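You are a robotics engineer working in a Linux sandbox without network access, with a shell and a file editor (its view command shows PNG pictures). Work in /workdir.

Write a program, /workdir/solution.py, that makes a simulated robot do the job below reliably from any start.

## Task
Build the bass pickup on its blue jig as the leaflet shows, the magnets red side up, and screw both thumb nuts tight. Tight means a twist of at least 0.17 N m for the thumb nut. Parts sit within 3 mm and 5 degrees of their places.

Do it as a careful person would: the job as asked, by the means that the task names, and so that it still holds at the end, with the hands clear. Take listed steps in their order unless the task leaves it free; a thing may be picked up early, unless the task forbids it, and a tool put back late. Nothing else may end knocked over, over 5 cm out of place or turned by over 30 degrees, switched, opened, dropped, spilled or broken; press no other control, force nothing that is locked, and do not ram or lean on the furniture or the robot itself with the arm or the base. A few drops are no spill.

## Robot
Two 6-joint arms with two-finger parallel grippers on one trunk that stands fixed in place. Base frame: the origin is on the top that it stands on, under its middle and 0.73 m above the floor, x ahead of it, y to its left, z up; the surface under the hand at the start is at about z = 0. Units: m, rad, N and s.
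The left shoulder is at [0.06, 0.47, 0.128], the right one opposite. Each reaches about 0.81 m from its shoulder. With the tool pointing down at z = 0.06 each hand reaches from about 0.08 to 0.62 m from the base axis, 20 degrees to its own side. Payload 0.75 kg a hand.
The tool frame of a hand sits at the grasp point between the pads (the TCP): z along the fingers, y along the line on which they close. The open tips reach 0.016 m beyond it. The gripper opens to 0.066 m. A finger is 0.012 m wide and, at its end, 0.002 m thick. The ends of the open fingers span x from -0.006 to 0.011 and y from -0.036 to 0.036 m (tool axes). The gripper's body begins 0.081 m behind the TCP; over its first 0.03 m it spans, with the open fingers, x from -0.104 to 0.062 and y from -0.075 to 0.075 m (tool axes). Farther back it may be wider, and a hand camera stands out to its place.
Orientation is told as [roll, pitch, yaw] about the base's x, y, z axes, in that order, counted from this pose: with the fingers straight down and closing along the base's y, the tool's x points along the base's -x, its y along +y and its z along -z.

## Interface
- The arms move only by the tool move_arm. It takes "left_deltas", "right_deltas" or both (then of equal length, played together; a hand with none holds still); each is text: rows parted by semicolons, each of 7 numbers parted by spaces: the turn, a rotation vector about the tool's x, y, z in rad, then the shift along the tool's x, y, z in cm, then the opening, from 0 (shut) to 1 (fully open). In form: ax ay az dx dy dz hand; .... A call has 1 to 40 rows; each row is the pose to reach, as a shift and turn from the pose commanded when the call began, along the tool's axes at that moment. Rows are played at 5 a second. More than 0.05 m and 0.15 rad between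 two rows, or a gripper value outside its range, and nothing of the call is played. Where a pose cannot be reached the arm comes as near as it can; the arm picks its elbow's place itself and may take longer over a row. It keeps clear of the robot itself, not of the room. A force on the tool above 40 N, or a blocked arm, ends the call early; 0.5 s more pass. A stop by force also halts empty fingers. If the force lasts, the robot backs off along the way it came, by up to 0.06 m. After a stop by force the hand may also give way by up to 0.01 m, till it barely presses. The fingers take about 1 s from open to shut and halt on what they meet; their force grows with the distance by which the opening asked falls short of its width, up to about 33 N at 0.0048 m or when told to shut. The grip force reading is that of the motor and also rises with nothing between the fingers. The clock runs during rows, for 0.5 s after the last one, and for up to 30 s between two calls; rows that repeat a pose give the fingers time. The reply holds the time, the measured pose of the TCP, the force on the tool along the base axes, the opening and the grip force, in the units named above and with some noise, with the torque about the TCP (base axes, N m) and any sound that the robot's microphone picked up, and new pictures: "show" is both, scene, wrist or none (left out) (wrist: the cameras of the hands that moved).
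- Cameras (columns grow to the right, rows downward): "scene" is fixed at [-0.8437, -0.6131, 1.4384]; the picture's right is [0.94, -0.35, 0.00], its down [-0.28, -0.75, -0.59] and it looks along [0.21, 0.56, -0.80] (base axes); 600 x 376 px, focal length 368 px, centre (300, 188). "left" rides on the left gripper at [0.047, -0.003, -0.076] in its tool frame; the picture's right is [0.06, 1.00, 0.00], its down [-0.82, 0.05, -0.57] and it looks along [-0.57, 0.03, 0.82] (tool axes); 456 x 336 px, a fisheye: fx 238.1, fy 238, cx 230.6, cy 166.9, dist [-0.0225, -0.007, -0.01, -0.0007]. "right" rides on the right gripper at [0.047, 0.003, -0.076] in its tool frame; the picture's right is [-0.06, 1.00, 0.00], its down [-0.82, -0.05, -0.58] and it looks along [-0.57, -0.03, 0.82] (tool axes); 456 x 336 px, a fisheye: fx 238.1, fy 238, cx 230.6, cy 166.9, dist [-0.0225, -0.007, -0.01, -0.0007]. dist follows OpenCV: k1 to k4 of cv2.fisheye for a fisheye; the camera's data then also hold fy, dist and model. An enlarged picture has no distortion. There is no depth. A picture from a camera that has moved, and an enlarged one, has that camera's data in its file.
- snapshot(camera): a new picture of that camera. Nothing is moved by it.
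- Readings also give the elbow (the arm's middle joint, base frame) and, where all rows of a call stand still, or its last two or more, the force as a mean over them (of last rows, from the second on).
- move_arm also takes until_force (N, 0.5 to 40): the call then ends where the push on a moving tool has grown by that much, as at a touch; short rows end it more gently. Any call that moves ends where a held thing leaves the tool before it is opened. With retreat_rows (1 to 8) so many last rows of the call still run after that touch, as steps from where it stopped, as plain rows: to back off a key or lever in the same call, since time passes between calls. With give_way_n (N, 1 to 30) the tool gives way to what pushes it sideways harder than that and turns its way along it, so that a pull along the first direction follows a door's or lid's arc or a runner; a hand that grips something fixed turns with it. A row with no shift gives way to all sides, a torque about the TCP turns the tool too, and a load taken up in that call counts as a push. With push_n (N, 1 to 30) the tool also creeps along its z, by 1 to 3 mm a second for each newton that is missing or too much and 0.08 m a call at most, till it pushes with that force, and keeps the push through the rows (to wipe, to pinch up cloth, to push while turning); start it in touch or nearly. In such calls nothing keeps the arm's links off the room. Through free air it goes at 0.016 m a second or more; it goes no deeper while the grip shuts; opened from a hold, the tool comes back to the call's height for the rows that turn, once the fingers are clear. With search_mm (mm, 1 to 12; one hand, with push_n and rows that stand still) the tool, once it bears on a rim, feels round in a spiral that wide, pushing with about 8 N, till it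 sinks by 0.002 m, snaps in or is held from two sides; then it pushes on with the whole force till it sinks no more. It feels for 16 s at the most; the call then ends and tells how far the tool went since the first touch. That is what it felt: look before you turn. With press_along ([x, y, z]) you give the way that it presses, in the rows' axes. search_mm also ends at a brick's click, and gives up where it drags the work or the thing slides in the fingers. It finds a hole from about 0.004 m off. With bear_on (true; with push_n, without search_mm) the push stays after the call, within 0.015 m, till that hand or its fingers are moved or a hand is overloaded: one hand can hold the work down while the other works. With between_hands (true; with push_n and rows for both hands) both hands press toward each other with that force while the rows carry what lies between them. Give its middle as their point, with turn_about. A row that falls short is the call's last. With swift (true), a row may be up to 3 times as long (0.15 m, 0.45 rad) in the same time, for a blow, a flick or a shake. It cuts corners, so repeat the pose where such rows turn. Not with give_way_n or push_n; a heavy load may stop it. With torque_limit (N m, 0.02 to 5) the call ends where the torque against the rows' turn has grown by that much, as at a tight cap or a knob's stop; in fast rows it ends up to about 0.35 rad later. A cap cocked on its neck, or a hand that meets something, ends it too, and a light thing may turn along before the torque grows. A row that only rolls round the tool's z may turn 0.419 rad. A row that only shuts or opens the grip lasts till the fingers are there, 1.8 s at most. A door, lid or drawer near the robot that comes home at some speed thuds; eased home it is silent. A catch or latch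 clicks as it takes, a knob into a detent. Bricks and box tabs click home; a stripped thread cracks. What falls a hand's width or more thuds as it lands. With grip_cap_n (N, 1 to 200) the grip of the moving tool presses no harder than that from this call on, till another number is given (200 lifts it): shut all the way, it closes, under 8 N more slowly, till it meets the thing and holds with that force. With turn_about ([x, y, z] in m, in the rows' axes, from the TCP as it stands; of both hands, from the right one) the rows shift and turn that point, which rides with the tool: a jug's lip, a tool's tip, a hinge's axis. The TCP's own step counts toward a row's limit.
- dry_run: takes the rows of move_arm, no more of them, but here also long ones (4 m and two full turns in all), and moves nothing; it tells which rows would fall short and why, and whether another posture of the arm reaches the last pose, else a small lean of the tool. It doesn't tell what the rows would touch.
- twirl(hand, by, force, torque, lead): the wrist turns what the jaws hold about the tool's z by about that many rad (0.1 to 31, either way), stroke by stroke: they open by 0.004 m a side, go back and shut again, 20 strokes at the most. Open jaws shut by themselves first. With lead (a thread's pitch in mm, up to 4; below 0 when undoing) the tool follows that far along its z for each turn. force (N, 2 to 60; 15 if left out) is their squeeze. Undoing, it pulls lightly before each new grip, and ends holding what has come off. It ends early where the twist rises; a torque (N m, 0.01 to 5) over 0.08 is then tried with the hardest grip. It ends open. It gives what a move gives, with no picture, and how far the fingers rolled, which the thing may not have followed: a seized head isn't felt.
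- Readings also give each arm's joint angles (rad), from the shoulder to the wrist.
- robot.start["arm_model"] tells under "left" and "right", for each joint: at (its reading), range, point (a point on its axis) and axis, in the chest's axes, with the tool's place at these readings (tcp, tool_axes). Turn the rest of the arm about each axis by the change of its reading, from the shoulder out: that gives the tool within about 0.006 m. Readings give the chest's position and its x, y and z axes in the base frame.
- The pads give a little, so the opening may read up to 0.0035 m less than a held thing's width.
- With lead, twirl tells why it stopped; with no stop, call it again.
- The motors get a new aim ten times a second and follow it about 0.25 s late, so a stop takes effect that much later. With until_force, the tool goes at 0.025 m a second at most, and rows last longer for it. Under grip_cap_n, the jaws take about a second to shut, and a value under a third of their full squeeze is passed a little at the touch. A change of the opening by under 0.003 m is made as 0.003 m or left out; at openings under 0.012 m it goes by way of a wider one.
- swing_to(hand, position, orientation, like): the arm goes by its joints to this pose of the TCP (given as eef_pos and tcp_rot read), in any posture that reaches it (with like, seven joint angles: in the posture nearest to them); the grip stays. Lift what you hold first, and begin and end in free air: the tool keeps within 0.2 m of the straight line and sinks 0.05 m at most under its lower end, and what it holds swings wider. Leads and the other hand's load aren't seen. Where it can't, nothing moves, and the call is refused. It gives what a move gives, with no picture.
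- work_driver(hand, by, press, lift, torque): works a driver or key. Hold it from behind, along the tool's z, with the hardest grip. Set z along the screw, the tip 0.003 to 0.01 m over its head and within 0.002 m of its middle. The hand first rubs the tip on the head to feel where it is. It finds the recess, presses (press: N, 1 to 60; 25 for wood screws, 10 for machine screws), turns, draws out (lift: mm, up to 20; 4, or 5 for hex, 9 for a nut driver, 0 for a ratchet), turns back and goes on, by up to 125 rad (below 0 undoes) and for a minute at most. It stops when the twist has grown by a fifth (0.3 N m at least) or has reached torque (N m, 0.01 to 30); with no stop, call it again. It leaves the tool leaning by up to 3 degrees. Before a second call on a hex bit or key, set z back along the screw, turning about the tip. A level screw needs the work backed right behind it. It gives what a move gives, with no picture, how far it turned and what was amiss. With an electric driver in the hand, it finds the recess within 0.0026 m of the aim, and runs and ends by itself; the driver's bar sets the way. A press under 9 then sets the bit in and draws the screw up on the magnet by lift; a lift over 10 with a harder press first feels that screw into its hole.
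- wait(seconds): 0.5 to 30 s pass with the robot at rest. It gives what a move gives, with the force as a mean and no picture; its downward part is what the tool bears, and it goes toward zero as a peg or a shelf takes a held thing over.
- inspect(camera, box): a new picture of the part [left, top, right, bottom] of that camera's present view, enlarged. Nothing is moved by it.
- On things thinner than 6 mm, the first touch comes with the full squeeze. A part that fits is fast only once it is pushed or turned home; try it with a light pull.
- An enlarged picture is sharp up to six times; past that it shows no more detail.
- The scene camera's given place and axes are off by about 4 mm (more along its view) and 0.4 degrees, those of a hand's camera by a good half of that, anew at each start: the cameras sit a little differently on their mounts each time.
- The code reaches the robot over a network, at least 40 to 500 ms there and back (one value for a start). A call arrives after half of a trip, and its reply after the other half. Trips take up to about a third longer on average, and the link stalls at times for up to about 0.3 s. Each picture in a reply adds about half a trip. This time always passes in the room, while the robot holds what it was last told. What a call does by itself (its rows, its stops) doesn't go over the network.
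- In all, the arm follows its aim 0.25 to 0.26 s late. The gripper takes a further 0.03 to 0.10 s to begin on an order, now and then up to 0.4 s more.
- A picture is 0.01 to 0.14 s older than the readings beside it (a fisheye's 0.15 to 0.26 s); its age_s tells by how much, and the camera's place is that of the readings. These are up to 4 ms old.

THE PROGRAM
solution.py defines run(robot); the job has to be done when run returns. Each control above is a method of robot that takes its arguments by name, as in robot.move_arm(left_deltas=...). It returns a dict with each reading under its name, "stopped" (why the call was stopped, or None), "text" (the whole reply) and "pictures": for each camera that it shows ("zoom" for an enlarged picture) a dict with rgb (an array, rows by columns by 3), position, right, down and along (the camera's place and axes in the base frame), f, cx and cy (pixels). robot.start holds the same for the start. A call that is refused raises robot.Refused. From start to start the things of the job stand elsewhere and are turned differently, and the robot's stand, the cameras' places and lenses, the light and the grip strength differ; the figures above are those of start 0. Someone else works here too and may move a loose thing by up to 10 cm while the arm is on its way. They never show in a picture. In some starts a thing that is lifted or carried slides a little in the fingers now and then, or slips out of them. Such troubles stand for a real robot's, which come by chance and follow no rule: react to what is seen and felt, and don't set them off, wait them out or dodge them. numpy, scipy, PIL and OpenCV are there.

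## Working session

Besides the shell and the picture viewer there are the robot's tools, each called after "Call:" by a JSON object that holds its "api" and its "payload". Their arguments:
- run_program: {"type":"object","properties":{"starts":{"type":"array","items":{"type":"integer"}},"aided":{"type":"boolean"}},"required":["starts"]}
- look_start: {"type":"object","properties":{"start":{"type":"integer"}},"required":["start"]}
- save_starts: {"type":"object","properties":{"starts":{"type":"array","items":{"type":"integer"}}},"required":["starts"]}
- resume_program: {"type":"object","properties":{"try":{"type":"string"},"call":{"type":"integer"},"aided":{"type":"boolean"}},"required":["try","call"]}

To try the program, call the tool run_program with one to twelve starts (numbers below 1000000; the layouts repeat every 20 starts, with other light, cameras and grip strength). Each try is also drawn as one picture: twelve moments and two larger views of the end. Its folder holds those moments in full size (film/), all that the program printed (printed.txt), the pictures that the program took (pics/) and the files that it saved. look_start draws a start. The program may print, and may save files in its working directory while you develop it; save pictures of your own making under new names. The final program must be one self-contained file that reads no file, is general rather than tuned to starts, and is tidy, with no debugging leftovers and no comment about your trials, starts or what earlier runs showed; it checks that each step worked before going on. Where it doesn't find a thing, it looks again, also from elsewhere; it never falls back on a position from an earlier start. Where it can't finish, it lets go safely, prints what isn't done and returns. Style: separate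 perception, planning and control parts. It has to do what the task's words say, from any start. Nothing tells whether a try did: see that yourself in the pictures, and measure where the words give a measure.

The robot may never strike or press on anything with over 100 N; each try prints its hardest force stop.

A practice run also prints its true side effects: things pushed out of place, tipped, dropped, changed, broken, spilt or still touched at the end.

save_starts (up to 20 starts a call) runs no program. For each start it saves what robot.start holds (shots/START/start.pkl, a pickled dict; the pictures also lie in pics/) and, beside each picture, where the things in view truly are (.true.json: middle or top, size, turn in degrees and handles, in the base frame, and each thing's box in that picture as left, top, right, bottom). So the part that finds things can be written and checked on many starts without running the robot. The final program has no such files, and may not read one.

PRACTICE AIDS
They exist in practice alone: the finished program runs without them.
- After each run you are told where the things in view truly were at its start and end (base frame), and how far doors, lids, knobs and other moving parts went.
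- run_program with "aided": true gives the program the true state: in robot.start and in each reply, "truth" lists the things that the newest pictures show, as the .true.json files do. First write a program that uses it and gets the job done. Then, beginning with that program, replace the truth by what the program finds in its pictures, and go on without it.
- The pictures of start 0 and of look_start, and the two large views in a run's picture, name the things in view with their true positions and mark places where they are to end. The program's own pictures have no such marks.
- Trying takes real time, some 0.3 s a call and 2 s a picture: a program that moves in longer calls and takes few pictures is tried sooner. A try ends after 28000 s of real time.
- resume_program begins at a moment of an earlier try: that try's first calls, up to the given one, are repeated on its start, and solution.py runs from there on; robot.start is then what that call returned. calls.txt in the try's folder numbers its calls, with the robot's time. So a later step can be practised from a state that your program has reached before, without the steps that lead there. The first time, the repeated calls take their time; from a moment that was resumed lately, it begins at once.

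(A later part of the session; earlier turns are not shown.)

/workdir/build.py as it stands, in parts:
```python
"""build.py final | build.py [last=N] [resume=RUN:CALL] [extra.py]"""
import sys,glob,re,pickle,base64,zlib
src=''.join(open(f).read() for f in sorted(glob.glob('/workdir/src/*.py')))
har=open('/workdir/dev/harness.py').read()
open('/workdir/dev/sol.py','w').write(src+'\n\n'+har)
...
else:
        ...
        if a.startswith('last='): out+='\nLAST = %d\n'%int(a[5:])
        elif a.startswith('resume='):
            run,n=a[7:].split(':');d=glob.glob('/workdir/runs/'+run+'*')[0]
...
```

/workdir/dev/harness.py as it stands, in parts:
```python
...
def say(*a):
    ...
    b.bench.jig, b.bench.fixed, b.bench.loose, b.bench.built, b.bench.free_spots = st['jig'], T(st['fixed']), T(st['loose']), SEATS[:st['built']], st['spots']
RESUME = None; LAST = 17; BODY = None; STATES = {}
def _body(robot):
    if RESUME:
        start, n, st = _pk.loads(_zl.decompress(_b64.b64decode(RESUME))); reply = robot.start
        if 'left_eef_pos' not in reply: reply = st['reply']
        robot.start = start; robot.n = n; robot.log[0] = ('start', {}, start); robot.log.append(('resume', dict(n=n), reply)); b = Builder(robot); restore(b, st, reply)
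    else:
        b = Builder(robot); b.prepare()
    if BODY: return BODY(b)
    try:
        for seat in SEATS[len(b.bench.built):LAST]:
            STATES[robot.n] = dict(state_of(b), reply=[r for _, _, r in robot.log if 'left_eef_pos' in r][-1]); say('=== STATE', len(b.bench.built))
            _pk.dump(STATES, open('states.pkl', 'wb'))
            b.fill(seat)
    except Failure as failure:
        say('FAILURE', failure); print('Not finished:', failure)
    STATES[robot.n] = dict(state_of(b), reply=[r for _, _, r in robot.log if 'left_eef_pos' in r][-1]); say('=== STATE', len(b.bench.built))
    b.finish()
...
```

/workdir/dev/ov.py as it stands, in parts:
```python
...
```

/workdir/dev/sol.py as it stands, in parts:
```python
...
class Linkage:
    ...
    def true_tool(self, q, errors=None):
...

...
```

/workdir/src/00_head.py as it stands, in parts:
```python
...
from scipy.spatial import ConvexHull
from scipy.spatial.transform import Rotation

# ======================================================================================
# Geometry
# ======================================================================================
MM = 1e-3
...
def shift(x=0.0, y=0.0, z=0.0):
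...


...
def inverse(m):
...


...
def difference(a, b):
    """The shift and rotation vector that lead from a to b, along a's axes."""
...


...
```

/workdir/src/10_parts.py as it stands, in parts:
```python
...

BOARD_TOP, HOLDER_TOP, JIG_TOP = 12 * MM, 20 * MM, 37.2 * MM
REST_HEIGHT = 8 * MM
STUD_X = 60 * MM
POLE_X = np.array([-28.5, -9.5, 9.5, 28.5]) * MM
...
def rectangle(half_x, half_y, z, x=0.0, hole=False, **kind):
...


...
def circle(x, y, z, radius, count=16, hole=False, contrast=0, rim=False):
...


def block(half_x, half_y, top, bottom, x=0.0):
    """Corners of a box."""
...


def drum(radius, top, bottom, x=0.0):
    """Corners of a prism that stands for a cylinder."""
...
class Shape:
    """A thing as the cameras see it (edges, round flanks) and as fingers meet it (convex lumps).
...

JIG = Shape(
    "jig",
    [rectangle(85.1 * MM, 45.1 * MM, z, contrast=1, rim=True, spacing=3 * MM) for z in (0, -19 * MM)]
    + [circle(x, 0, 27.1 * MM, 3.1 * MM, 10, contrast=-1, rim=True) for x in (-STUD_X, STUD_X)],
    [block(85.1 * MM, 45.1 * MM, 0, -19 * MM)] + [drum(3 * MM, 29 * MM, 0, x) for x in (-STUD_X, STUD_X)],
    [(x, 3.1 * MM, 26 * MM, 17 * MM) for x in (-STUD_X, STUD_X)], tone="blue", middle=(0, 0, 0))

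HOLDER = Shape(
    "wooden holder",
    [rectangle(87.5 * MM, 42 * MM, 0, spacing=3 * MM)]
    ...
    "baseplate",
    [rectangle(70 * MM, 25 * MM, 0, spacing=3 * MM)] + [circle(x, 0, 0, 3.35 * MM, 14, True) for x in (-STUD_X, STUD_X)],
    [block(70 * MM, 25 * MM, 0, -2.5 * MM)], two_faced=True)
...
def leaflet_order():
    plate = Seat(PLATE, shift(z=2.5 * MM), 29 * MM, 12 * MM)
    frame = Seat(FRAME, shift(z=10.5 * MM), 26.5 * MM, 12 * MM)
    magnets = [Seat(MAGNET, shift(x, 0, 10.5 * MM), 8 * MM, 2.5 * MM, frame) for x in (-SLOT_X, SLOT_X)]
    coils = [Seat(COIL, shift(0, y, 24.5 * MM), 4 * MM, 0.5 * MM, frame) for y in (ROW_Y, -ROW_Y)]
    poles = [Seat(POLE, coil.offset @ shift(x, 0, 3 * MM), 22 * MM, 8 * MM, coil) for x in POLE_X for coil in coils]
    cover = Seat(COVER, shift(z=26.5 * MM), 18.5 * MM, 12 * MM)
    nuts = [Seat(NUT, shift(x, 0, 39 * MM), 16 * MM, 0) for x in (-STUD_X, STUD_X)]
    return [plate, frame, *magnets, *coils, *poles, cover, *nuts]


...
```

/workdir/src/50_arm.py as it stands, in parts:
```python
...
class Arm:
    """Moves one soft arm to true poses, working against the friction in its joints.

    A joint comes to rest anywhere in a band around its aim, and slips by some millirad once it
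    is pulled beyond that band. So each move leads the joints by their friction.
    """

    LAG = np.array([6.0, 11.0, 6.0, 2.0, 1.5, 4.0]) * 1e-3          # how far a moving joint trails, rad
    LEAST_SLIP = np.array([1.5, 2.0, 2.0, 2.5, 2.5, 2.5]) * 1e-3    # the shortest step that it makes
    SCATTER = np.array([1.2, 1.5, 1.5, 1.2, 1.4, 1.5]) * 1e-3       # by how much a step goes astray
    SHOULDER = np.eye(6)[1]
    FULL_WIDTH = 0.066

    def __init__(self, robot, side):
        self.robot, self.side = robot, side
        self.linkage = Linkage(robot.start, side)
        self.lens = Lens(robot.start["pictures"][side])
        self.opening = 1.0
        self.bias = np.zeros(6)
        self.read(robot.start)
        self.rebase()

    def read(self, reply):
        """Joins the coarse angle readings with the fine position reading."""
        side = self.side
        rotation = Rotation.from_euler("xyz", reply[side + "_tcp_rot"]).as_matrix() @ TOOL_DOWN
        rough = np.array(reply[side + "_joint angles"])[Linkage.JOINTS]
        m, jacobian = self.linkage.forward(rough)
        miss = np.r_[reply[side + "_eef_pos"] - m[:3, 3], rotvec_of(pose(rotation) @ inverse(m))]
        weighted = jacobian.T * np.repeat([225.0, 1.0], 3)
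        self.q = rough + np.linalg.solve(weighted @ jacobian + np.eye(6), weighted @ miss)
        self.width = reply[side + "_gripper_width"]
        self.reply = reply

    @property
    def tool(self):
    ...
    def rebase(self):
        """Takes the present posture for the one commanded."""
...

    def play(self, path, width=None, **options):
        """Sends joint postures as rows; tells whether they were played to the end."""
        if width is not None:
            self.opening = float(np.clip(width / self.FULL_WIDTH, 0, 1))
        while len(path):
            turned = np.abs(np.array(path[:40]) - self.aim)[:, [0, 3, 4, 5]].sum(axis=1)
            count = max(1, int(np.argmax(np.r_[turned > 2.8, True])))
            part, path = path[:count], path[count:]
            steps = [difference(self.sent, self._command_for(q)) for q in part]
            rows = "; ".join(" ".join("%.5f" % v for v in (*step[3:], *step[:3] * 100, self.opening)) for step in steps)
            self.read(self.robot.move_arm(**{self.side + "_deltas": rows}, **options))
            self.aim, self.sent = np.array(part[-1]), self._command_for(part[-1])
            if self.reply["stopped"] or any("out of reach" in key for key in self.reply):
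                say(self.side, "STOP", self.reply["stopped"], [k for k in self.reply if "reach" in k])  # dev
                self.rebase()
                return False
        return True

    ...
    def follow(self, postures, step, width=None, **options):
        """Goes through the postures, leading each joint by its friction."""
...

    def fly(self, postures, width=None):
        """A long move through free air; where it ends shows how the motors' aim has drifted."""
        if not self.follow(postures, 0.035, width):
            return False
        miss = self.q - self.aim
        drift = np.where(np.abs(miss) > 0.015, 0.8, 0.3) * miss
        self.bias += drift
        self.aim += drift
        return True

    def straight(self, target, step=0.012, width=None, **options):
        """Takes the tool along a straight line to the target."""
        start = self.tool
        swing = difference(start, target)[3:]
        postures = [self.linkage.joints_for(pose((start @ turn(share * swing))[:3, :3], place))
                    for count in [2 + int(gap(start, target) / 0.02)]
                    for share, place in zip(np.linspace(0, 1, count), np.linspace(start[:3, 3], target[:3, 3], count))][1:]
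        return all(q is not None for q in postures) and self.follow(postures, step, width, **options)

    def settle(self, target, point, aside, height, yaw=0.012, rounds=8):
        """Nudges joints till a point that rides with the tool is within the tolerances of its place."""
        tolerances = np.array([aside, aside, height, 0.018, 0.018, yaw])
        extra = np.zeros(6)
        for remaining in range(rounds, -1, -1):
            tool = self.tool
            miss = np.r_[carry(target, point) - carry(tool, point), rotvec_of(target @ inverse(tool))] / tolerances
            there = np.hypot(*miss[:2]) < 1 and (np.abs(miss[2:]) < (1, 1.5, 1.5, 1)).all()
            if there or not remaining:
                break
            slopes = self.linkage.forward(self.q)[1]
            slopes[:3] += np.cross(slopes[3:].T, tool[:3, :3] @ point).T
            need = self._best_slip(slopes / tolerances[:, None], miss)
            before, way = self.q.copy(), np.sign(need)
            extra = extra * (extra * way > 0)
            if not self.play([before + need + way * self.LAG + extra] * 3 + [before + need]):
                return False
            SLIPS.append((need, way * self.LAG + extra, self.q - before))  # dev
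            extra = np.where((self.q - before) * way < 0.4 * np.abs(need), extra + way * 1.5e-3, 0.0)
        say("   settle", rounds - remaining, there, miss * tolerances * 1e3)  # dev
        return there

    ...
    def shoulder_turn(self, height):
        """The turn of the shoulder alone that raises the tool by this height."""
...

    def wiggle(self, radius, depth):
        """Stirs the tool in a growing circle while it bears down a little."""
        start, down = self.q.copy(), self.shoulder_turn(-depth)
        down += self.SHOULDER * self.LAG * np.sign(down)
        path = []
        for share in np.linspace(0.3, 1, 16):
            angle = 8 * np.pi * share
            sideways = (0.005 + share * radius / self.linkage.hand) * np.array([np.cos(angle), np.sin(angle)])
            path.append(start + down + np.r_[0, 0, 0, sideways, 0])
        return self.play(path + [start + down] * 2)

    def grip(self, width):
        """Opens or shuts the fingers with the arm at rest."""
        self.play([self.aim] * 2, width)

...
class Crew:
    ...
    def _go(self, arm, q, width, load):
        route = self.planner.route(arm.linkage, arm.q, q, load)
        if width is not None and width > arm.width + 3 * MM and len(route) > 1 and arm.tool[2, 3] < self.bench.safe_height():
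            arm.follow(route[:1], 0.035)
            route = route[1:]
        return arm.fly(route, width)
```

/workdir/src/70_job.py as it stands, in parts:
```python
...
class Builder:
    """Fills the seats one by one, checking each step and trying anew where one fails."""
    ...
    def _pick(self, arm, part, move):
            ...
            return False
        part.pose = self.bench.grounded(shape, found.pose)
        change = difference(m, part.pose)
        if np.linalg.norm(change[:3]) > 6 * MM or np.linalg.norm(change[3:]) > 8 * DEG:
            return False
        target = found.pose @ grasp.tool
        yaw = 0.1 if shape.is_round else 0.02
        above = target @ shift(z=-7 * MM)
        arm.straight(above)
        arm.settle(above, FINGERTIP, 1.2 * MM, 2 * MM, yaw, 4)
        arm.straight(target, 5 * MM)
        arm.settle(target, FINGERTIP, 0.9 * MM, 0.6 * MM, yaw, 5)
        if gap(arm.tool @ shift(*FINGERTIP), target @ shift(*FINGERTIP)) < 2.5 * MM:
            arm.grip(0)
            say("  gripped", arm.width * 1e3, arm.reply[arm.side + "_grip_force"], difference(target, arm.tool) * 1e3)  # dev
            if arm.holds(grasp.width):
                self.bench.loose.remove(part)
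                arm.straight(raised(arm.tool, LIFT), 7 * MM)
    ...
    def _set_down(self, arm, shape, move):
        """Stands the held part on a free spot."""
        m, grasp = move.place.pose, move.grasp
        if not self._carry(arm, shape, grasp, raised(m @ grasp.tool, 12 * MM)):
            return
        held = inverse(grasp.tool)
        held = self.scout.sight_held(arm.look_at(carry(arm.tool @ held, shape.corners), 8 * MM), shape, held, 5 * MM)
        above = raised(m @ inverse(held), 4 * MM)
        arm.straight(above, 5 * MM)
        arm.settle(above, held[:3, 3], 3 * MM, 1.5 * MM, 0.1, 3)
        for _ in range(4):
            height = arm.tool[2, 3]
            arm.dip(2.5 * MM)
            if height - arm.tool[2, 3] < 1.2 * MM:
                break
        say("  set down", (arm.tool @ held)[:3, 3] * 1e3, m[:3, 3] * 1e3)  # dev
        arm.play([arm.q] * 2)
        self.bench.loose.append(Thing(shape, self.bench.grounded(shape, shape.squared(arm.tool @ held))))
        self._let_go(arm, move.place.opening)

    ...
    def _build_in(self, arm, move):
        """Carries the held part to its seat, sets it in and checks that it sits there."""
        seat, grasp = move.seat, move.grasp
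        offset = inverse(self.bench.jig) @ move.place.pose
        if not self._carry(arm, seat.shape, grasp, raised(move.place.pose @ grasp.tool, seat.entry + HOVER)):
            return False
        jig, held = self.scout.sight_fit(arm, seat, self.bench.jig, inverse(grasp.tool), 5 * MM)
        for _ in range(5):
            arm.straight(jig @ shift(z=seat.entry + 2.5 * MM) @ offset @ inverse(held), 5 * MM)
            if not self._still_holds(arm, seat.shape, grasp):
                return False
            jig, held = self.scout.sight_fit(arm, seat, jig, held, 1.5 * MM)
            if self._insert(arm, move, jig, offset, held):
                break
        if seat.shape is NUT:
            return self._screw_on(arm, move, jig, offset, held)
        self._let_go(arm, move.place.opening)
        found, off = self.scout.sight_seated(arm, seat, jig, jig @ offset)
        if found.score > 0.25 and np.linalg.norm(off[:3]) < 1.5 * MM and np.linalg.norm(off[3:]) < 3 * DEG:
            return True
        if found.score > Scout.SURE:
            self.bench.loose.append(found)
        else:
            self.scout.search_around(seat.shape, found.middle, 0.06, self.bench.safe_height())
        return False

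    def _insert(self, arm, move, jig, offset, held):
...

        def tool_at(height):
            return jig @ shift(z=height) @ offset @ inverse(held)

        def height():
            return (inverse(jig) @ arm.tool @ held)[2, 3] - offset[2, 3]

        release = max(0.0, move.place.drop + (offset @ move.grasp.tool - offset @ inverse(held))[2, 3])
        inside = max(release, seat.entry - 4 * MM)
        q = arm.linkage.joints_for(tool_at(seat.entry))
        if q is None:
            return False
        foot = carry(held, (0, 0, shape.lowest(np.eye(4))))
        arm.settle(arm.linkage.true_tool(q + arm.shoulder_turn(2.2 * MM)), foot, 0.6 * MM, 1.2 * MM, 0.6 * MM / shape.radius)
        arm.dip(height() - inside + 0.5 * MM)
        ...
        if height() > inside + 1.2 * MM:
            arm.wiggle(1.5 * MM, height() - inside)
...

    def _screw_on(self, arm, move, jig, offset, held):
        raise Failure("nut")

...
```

View /workdir/view/a.png

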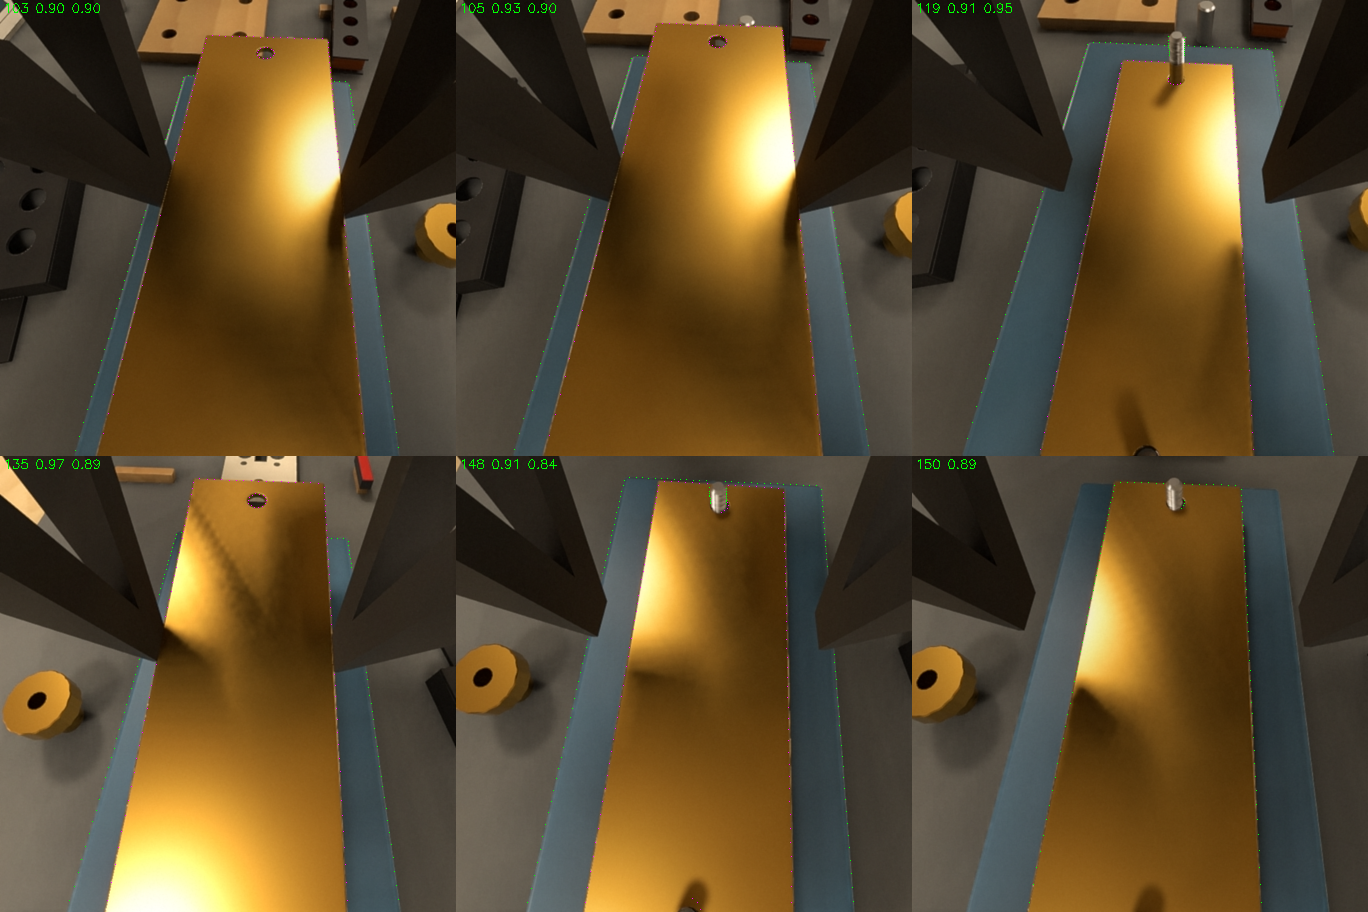

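```bash
cd /workdir
python3 - <<'E'
p='src/10_parts.py';s=open(p).read()
a=s.index('JIG = Shape(');b=s.index('HOLDER = Shape(')
s=s[:a]+'''JIG = Shape(
    "jig",
    [rectangle(85.1 * MM, 45.1 * MM, z * MM, contrast=1, rim=True, spacing=3 * MM) for z in (-2.8, -21.8)]
    + [circle(x, 0, 24.3 * MM, 3.1 * MM, 10, contrast=-1, rim=True) for x in (-STUD_X, STUD_X)],
    [np.vstack([block(85.1 * MM, 45.1 * MM, -2.8 * MM, -21.8 * MM), block(81.6 * MM, 41.6 * MM, 0, 0)])]
    + [drum(3 * MM, STUD_TOP, 0, x) for x in (-STUD_X, STUD_X)],
    [(x, 3.1 * MM, 23 * MM, 14 * MM) for x in (-STUD_X, STUD_X)], tone="blue", middle=(0, 0, 0))

'''+s[b:]
s=s.replace("12 * MM, 20 * MM, 37.2 * MM","12 * MM, 20 * MM, 40 * MM").replace("STUD_X = 60 * MM","STUD_X, STUD_TOP = 60 * MM, 27 * MM")
s=s.replace("[rectangle(70 * MM, 25 * MM, 0, spacing=3 * MM)] + [circle(x, 0, 0, 3.35","[rectangle(70 * MM, 25 * MM, -1.1 * MM, spacing=3 * MM)] + [circle(x, 0, 0, 3.35")
s=s.replace("shift(z=2.5 * MM), 29 * MM, 12 * MM","shift(z=2.5 * MM), STUD_TOP, 18 * MM").replace("26.5 * MM, 12 * MM)\n    magnets","STUD_TOP - 2.5 * MM, 18 * MM)\n    magnets")
s=s.replace("18.5 * MM, 12 * MM","STUD_TOP - 10.5 * MM, 15 * MM").replace("39 * MM), 16 * MM, 0)","39 * MM), STUD_TOP - 13 * MM, 0)")
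open(p,'w').write(s)

p='src/50_arm.py';s=open(p).read()
s=s.replace("np.array([6.0, 11.0, 6.0, 2.0, 1.5, 4.0])","np.array([6.0, 11.5, 7.0, 2.5, 2.5, 4.0])")
s=s.replace('''    def play(self, path, width=None, **options):
        """Sends joint postures as rows; tells whether they were played to the end."""
        if width is not None:
            self.opening = float(np.clip(width / self.FULL_WIDTH, 0, 1))
''','''    def play(self, path, width=None, free=False, **options):
        """Sends joint postures as rows; tells whether they were played to the end.

        free: the arm touches nothing, so that where it ends shows how the motors' aim has drifted.
        """
        if width is not None:
            self.opening = float(np.clip(width / self.FULL_WIDTH, 0, 1))
        before = expected = self.q
        for q in path:
            expected = np.clip(expected, q - self.LAG, q + self.LAG)
''')
s=s.replace('''                self.rebase()
                return False
        return True

    def _spaced''','''                self.rebase()
                return False
        if free:
            self._learn_drift(self.q - before, expected - before)
        return True

    def _learn_drift(self, moved, expected):
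        surprise = moved - expected
        pulled, slipped = np.abs(expected) > 1e-3, np.abs(moved) > np.maximum(1.3e-3, 0.3 * np.minimum(np.abs(expected), 0.01))
        drift = 0.6 * surprise * (pulled | slipped) + np.sign(surprise) * (1e-3 * (pulled > slipped) + 0.5 * self.LAG * (slipped > pulled))
        self.bias += drift
        self.aim += drift

    def _spaced''')
a=s.index("    def fly(");b=s.index("    def straight(")
s=s[:a]+s[b:]
s=s.replace("return arm.fly(route, width)","return arm.follow(route, 0.035, width, free=True)")
s=s.replace("        extra = np.zeros(6)\n","").replace('''            extra = extra * (extra * way > 0)
            if not self.play([before + need + way * self.LAG + extra] * 3 + [before + need]):''','''            if not self.play([before + need + way * self.LAG] * 3 + [before + need], free=True):''')
s=s.replace("SLIPS.append((need, way * self.LAG + extra, self.q - before))","SLIPS.append((need, self.bias.copy(), self.q - before))")
s=s.replace("            extra = np.where((self.q - before) * way < 0.4 * np.abs(need), extra + way * 1.5e-3, 0.0)\n","")
a=s.index("    def wiggle(");b=s.index("    def grip(")
s=s[:a]+'''    def feel_in(self, down, radius, push):
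        """Lets the arm bear down and feel round for the hole, then eases it."""
        along = [float(v) for v in down @ self.tool[:3, :3]]
        self.play([self.aim] * 2, push_n=push, search_mm=radius / MM, press_along=along)
        say("   felt", [k + ": " + str(v) for k, v in self.reply.items() if not k.startswith(("left_", "right_", "chest", "text", "pictures", "truth", "time", "left joints", "right joints"))], self.reply[self.side + "_ft_force"])  # dev
        self.rebase()

'''+s[b:]
open(p,'w').write(s)

p='src/70_job.py';s=open(p).read()
s=s.replace("arm.straight(above)\n","arm.straight(above, free=True)\n").replace("arm.straight(above, 5 * MM)","arm.straight(above, 5 * MM, free=True)")
s=s.replace("offset @ inverse(held), 5 * MM)\n","offset @ inverse(held), 5 * MM, free=True)\n")
a=s.index("        arm.settle(arm.linkage.true_tool(q + arm.shoulder_turn");b=s.index("    def _screw_on")
s=s[:a]+'''        arm.settle(arm.linkage.true_tool(q + arm.shoulder_turn(2.2 * MM)), foot, 0.7 * MM, 1.2 * MM, 0.5 * MM / shape.radius, 5)
        for _ in range(3):
            arm.feel_in(-jig[:3, 2], 3 * MM, 4)
            say("  in", height() * 1e3, release * 1e3, difference(tool_at(height()), arm.tool) * 1e3)  # dev
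            if height() < release + 1.5 * MM or height() > seat.entry - 2 * MM:
                break
        return height() < max(release + 2 * MM, seat.entry - seat.catch)

'''+s[b:]
s=s.replace("        inside = max(release, seat.entry - 4 * MM)\n","")
open(p,'w').write(s)
p='src/00_head.py';s=open(p).read()
s=s.replace("from scipy.spatial.transform import Rotation\n","from scipy.spatial.transform import Rotation\n\ncv2.setNumThreads(1)\n")
open(p,'w').write(s)
p='dev/harness.py';s=open(p).read()
s=s.replace("def _body(robot):","def _body(robot):\n    Builder.ATTEMPTS = TRIES").replace("RESUME = None;","TRIES = 10; RESUME = None;")
open(p,'w').write(s)
p='build.py';s=open(p).read()
s=s.replace("        elif a.startswith('resume=')","        elif a.startswith('tries='): out+='\\nTRIES = %d\\n'%int(a[6:])\n        elif a.startswith('resume=')")
open(p,'w').write(s)
E
python3 build.py last=8 tries=2; env | grep -i thread
```

```text
(no output)
```

Call:
{"api": "run_program", "payload": {"starts": [6,5,7], "aided": true}}

```text
start 6: the program ran to its end; ended at 258 s after 116 calls; force stops 0; side effects: none; picture: runs/014_start6/film.png
truly, at the start (base frame, m): baseplate middle [0.23, 0.24, 0.021], turned -90.0 degrees; spacer frame middle [0.315, 0.24, 0.024], turned -90.0 degrees; bar magnet middle [0.388, 0.275, 0.023], turned -90.0 degrees; bar magnet middle [0.388, 0.205, 0.023], turned -90.0 degrees; wound coil middle [0.181, -0.132, 0.018], turned -171.0 degrees; wound coil middle [0.266, -0.126, 0.024], turned -94.0 degrees; pole piece middle [0.454, -0.118, 0.025], turned 144.0 degrees; pole piece middle [0.442, -0.149, 0.025], turned -78.0 degrees; pole piece middle [0.269, -0.291, 0.025], turned 133.0 degrees; pole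 piece middle [0.348, -0.296, 0.025], turned -165.0 degrees; pole piece middle [0.484, -0.177, 0.025], turned -75.0 degrees; pole piece middle [0.435, -0.272, 0.025], turned 134.0 degrees; pole piece middle [0.474, -0.273, 0.025], turned 135.0 degrees; pole piece middle [0.307, -0.086, 0.025], turned -51.0 degrees; pickup cover middle [0.435, 0.015, 0.02], turned 102.0 degrees; thumb nut middle [0.156, 0.104, 0.01], turned 94.0 degrees
truly, at the end (base frame, m): baseplate middle [0.23, 0.24, 0.021], turned -90.0 degrees; spacer frame middle [0.315, 0.24, 0.024], turned -90.0 degrees; bar magnet middle [0.388, 0.275, 0.023], turned -90.0 degrees; bar magnet middle [0.388, 0.205, 0.023], turned -90.0 degrees; wound coil middle [0.181, -0.132, 0.018], turned -171.0 degrees; wound coil middle [0.266, -0.126, 0.024], turned -94.0 degrees; pole piece middle [0.442, -0.149, 0.025], turned -78.0 degrees; pole piece middle [0.269, -0.291, 0.025], turned 133.0 degrees; pole piece middle [0.348, -0.296, 0.025], turned -165.0 degrees; pole piece middle [0.435, -0.272, 0.025], turned 134.0 degrees; pole piece middle [0.474, -0.273, 0.025], turned 135.0 degrees; pole piece middle [0.307, -0.086, 0.025], turned -51.0 degrees; pickup cover middle [0.435, 0.015, 0.02], turned 102.0 degrees; thumb nut middle [0.156, 0.104, 0.01], turned 94.0 degrees; thumb nut middle [0.241, 0.029, 0.025], turned 6.0 degrees; teal t-shirt middle [0.29, -0.456, 0.035], its own corners (two of the hem, then the upper outer ends) [[0.285, -0.537, 0.002], [0.267, -0.461, 0.001], [0.388, -0.44, 0.001], [0.217, -0.517, 0.003]], the middle of its top edge [0.343, -0.364, 0.002], 17% lying open
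Not finished: the baseplate did not go in

start 5: the program ran to its end; ended at 279 s after 123 calls; force stops 0; side effects: none; picture: runs/014_start5/film.png
truly, at the start (base frame, m): baseplate middle [0.23, 0.24, 0.021], turned -90.0 degrees; spacer frame middle [0.315, 0.24, 0.024], turned -90.0 degrees; bar magnet middle [0.388, 0.275, 0.023], turned -90.0 degrees; bar magnet middle [0.388, 0.205, 0.023], turned -90.0 degrees; wound coil middle [0.267, -0.168, 0.025], turned -132.0 degrees; wound coil middle [0.467, -0.222, 0.021], turned 95.0 degrees; pole piece middle [0.265, 0.146, 0.025], turned -55.0 degrees; pole piece middle [0.43, -0.244, 0.025], turned 30.0 degrees; pole piece middle [0.314, -0.233, 0.025], turned -13.0 degrees; pole piece middle [0.179, -0.205, 0.025], turned -115.0 degrees; pole piece middle [0.439, -0.117, 0.025], turned -172.0 degrees; pole piece middle [0.354, -0.335, 0.025], turned -169.0 degrees; pole piece middle [0.194, -0.179, 0.025], turned 78.0 degrees; pole piece middle [0.162, -0.099, 0.013], turned 172.0 degrees; pickup cover middle [0.447, 0.081, 0.02], turned -104.0 degrees; thumb nut middle [0.196, 0.029, 0.025], turned -156.0 degrees
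truly, at the end (base frame, m): baseplate middle [0.32, 0.035, 0.041], turned -90.0 degrees; spacer frame middle [0.315, 0.24, 0.024], turned -90.0 degrees; bar magnet middle [0.388, 0.275, 0.023], turned -90.0 degrees; bar magnet middle [0.388, 0.205, 0.023], turned -90.0 degrees; wound coil middle [0.267, -0.168, 0.025], turned -132.0 degrees; wound coil middle [0.467, -0.222, 0.021], turned 95.0 degrees; pole piece middle [0.265, 0.146, 0.025], turned -55.0 degrees; pole piece middle [0.43, -0.244, 0.025], turned 30.0 degrees; pole piece middle [0.314, -0.233, 0.025], turned -13.0 degrees; pole piece middle [0.179, -0.205, 0.025], turned -115.0 degrees; pole piece middle [0.439, -0.117, 0.025], turned -172.0 degrees; pole piece middle [0.354, -0.335, 0.025], turned -169.0 degrees; pole piece middle [0.194, -0.179, 0.025], turned 78.0 degrees; pole piece middle [0.162, -0.099, 0.013], turned 172.0 degrees; pickup cover middle [0.447, 0.081, 0.02], turned -104.0 degrees; thumb nut middle [0.196, 0.029, 0.025], turned -156.0 degrees
Not finished: the baseplate did not go in

start 7: the program ran to its end; ended at 363 s after 159 calls; force stops 0; side effects: none; picture: runs/014_start7/film.png
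truly, at the start (base frame, m): baseplate middle [0.23, 0.29, 0.021], turned -90.0 degrees; spacer frame middle [0.315, 0.29, 0.024], turned -90.0 degrees; bar magnet middle [0.388, 0.325, 0.023], turned -90.0 degrees; bar magnet middle [0.388, 0.255, 0.023], turned -90.0 degrees; wound coil middle [0.452, -0.069, 0.023], turned 175.0 degrees; wound coil middle [0.353, -0.231, 0.021], turned -4.0 degrees; pole piece middle [0.39, 0.175, 0.025], turned -138.0 degrees; pole piece middle [0.454, -0.119, 0.025], turned 130.0 degrees; pole piece middle [0.202, -0.146, 0.025], turned 127.0 degrees; pole piece middle [0.282, -0.218, 0.025], turned 176.0 degrees; pole piece middle [0.484, -0.211, 0.025], turned -169.0 degrees; pole piece middle [0.345, -0.022, 0.025], turned 0.0 degrees; pole piece middle [0.403, -0.269, 0.025], turned 139.0 degrees; pole piece middle [0.496, -0.156, 0.025], turned 174.0 degrees; pickup cover middle [0.462, 0.07, 0.02], turned 83.0 degrees; thumb nut middle [0.191, 0.117, 0.025], turned -113.0 degrees
truly, at the end (base frame, m): baseplate middle [0.32, 0.085, 0.041], turned -90.0 degrees; spacer frame middle [0.314, 0.086, 0.047], turned -4.0 degrees; bar magnet middle [0.388, 0.325, 0.023], turned -90.0 degrees; bar magnet middle [0.388, 0.255, 0.023], turned -90.0 degrees; wound coil middle [0.452, -0.069, 0.023], turned 175.0 degrees; wound coil middle [0.353, -0.231, 0.021], turned -4.0 degrees; pole piece middle [0.39, 0.175, 0.025], turned -138.0 degrees; pole piece middle [0.454, -0.119, 0.025], turned 130.0 degrees; pole piece middle [0.202, -0.146, 0.025], turned 127.0 degrees; pole piece middle [0.282, -0.218, 0.025], turned 176.0 degrees; pole piece middle [0.484, -0.211, 0.025], turned -169.0 degrees; pole piece middle [0.345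, -0.022, 0.025], turned 0.0 degrees; pole piece middle [0.403, -0.269, 0.025], turned 139.0 degrees; pickup cover middle [0.462, 0.07, 0.02], turned 83.0 degrees; thumb nut middle [0.191, 0.117, 0.025], turned -113.0 degrees; thumb nut middle [0.186, -0.025, 0.025], turned -137.0 degrees
Not finished: the spacer frame did not go in
```

```bash
cd /workdir; cut -c1-330 runs/014_start6/dev.txt | sed -n '30,200p' | grep -v -e 'settle [0-3] True' | head -70;  tail -qn1 runs/014*/dev.txt
```

```text
[92 176s] === STATE 0
[92 176s] MOVE baseplate 0 [232.0 238.1 22.0] (left seat cost 0.07 lean 0.00 0.00 open 64.00 drop 2.75 [320.0 28.5 54.2])
[94 206s]   sight baseplate 0.99 14 [0.8 3.4 0.1 -0.0 0.2 59.8]
[103 226s]  stock baseplate ((0.66 232 238 22) (0.22 244 340 14) (0.14 276 189 16))
[103 226s] MOVE baseplate 1 [232.4 238.0 21.8] (left seat cost 0.14 lean 0.00 0.00 open 64.00 drop 2.75 [320.1 35.6 54.2])
[106 236s]   sight baseplate 0.95 14 [1.0 -0.0 -0.2 -0.0 0.0 1.5]
[114 251s]  stock baseplate ((0.46 232 238 22) (0.62 324 234 2) (0.40 315 206 17))
[114 251s] FAILURE the baseplate did not go in
[114 251s] === STATE 0
[116 258s] real 396 s, cpu 58 s
[123 279s] real 429 s, cpu 56 s
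[116 258s] real 396 s, cpu 58 s
[159 363s] real 566 s, cpu 59 s
```

```bash
cd /workdir; wc -l src/*.py; ls runs
```

```text
  111 src/00_head.py
  306 src/10_parts.py
  244 src/20_vision.py
  119 src/25_search.py
   89 src/30_kin.py
   58 src/35_calib.py
  283 src/40_plan.py
  216 src/50_arm.py
  210 src/60_scout.py
  195 src/70_job.py
 1831 total
002_start1
003_start0
004_start0
005_start0
005_start13
006_start0
006_start21
006_start42
007_start2
008_start2
009_start0
009_start1
009_start2
009_start6
010_start0
010_start16
010_start2
011_start2
012_start2
012_start3
012_start4
013_start5
013_start6
013_start7
014_start5
014_start6
014_start7
```

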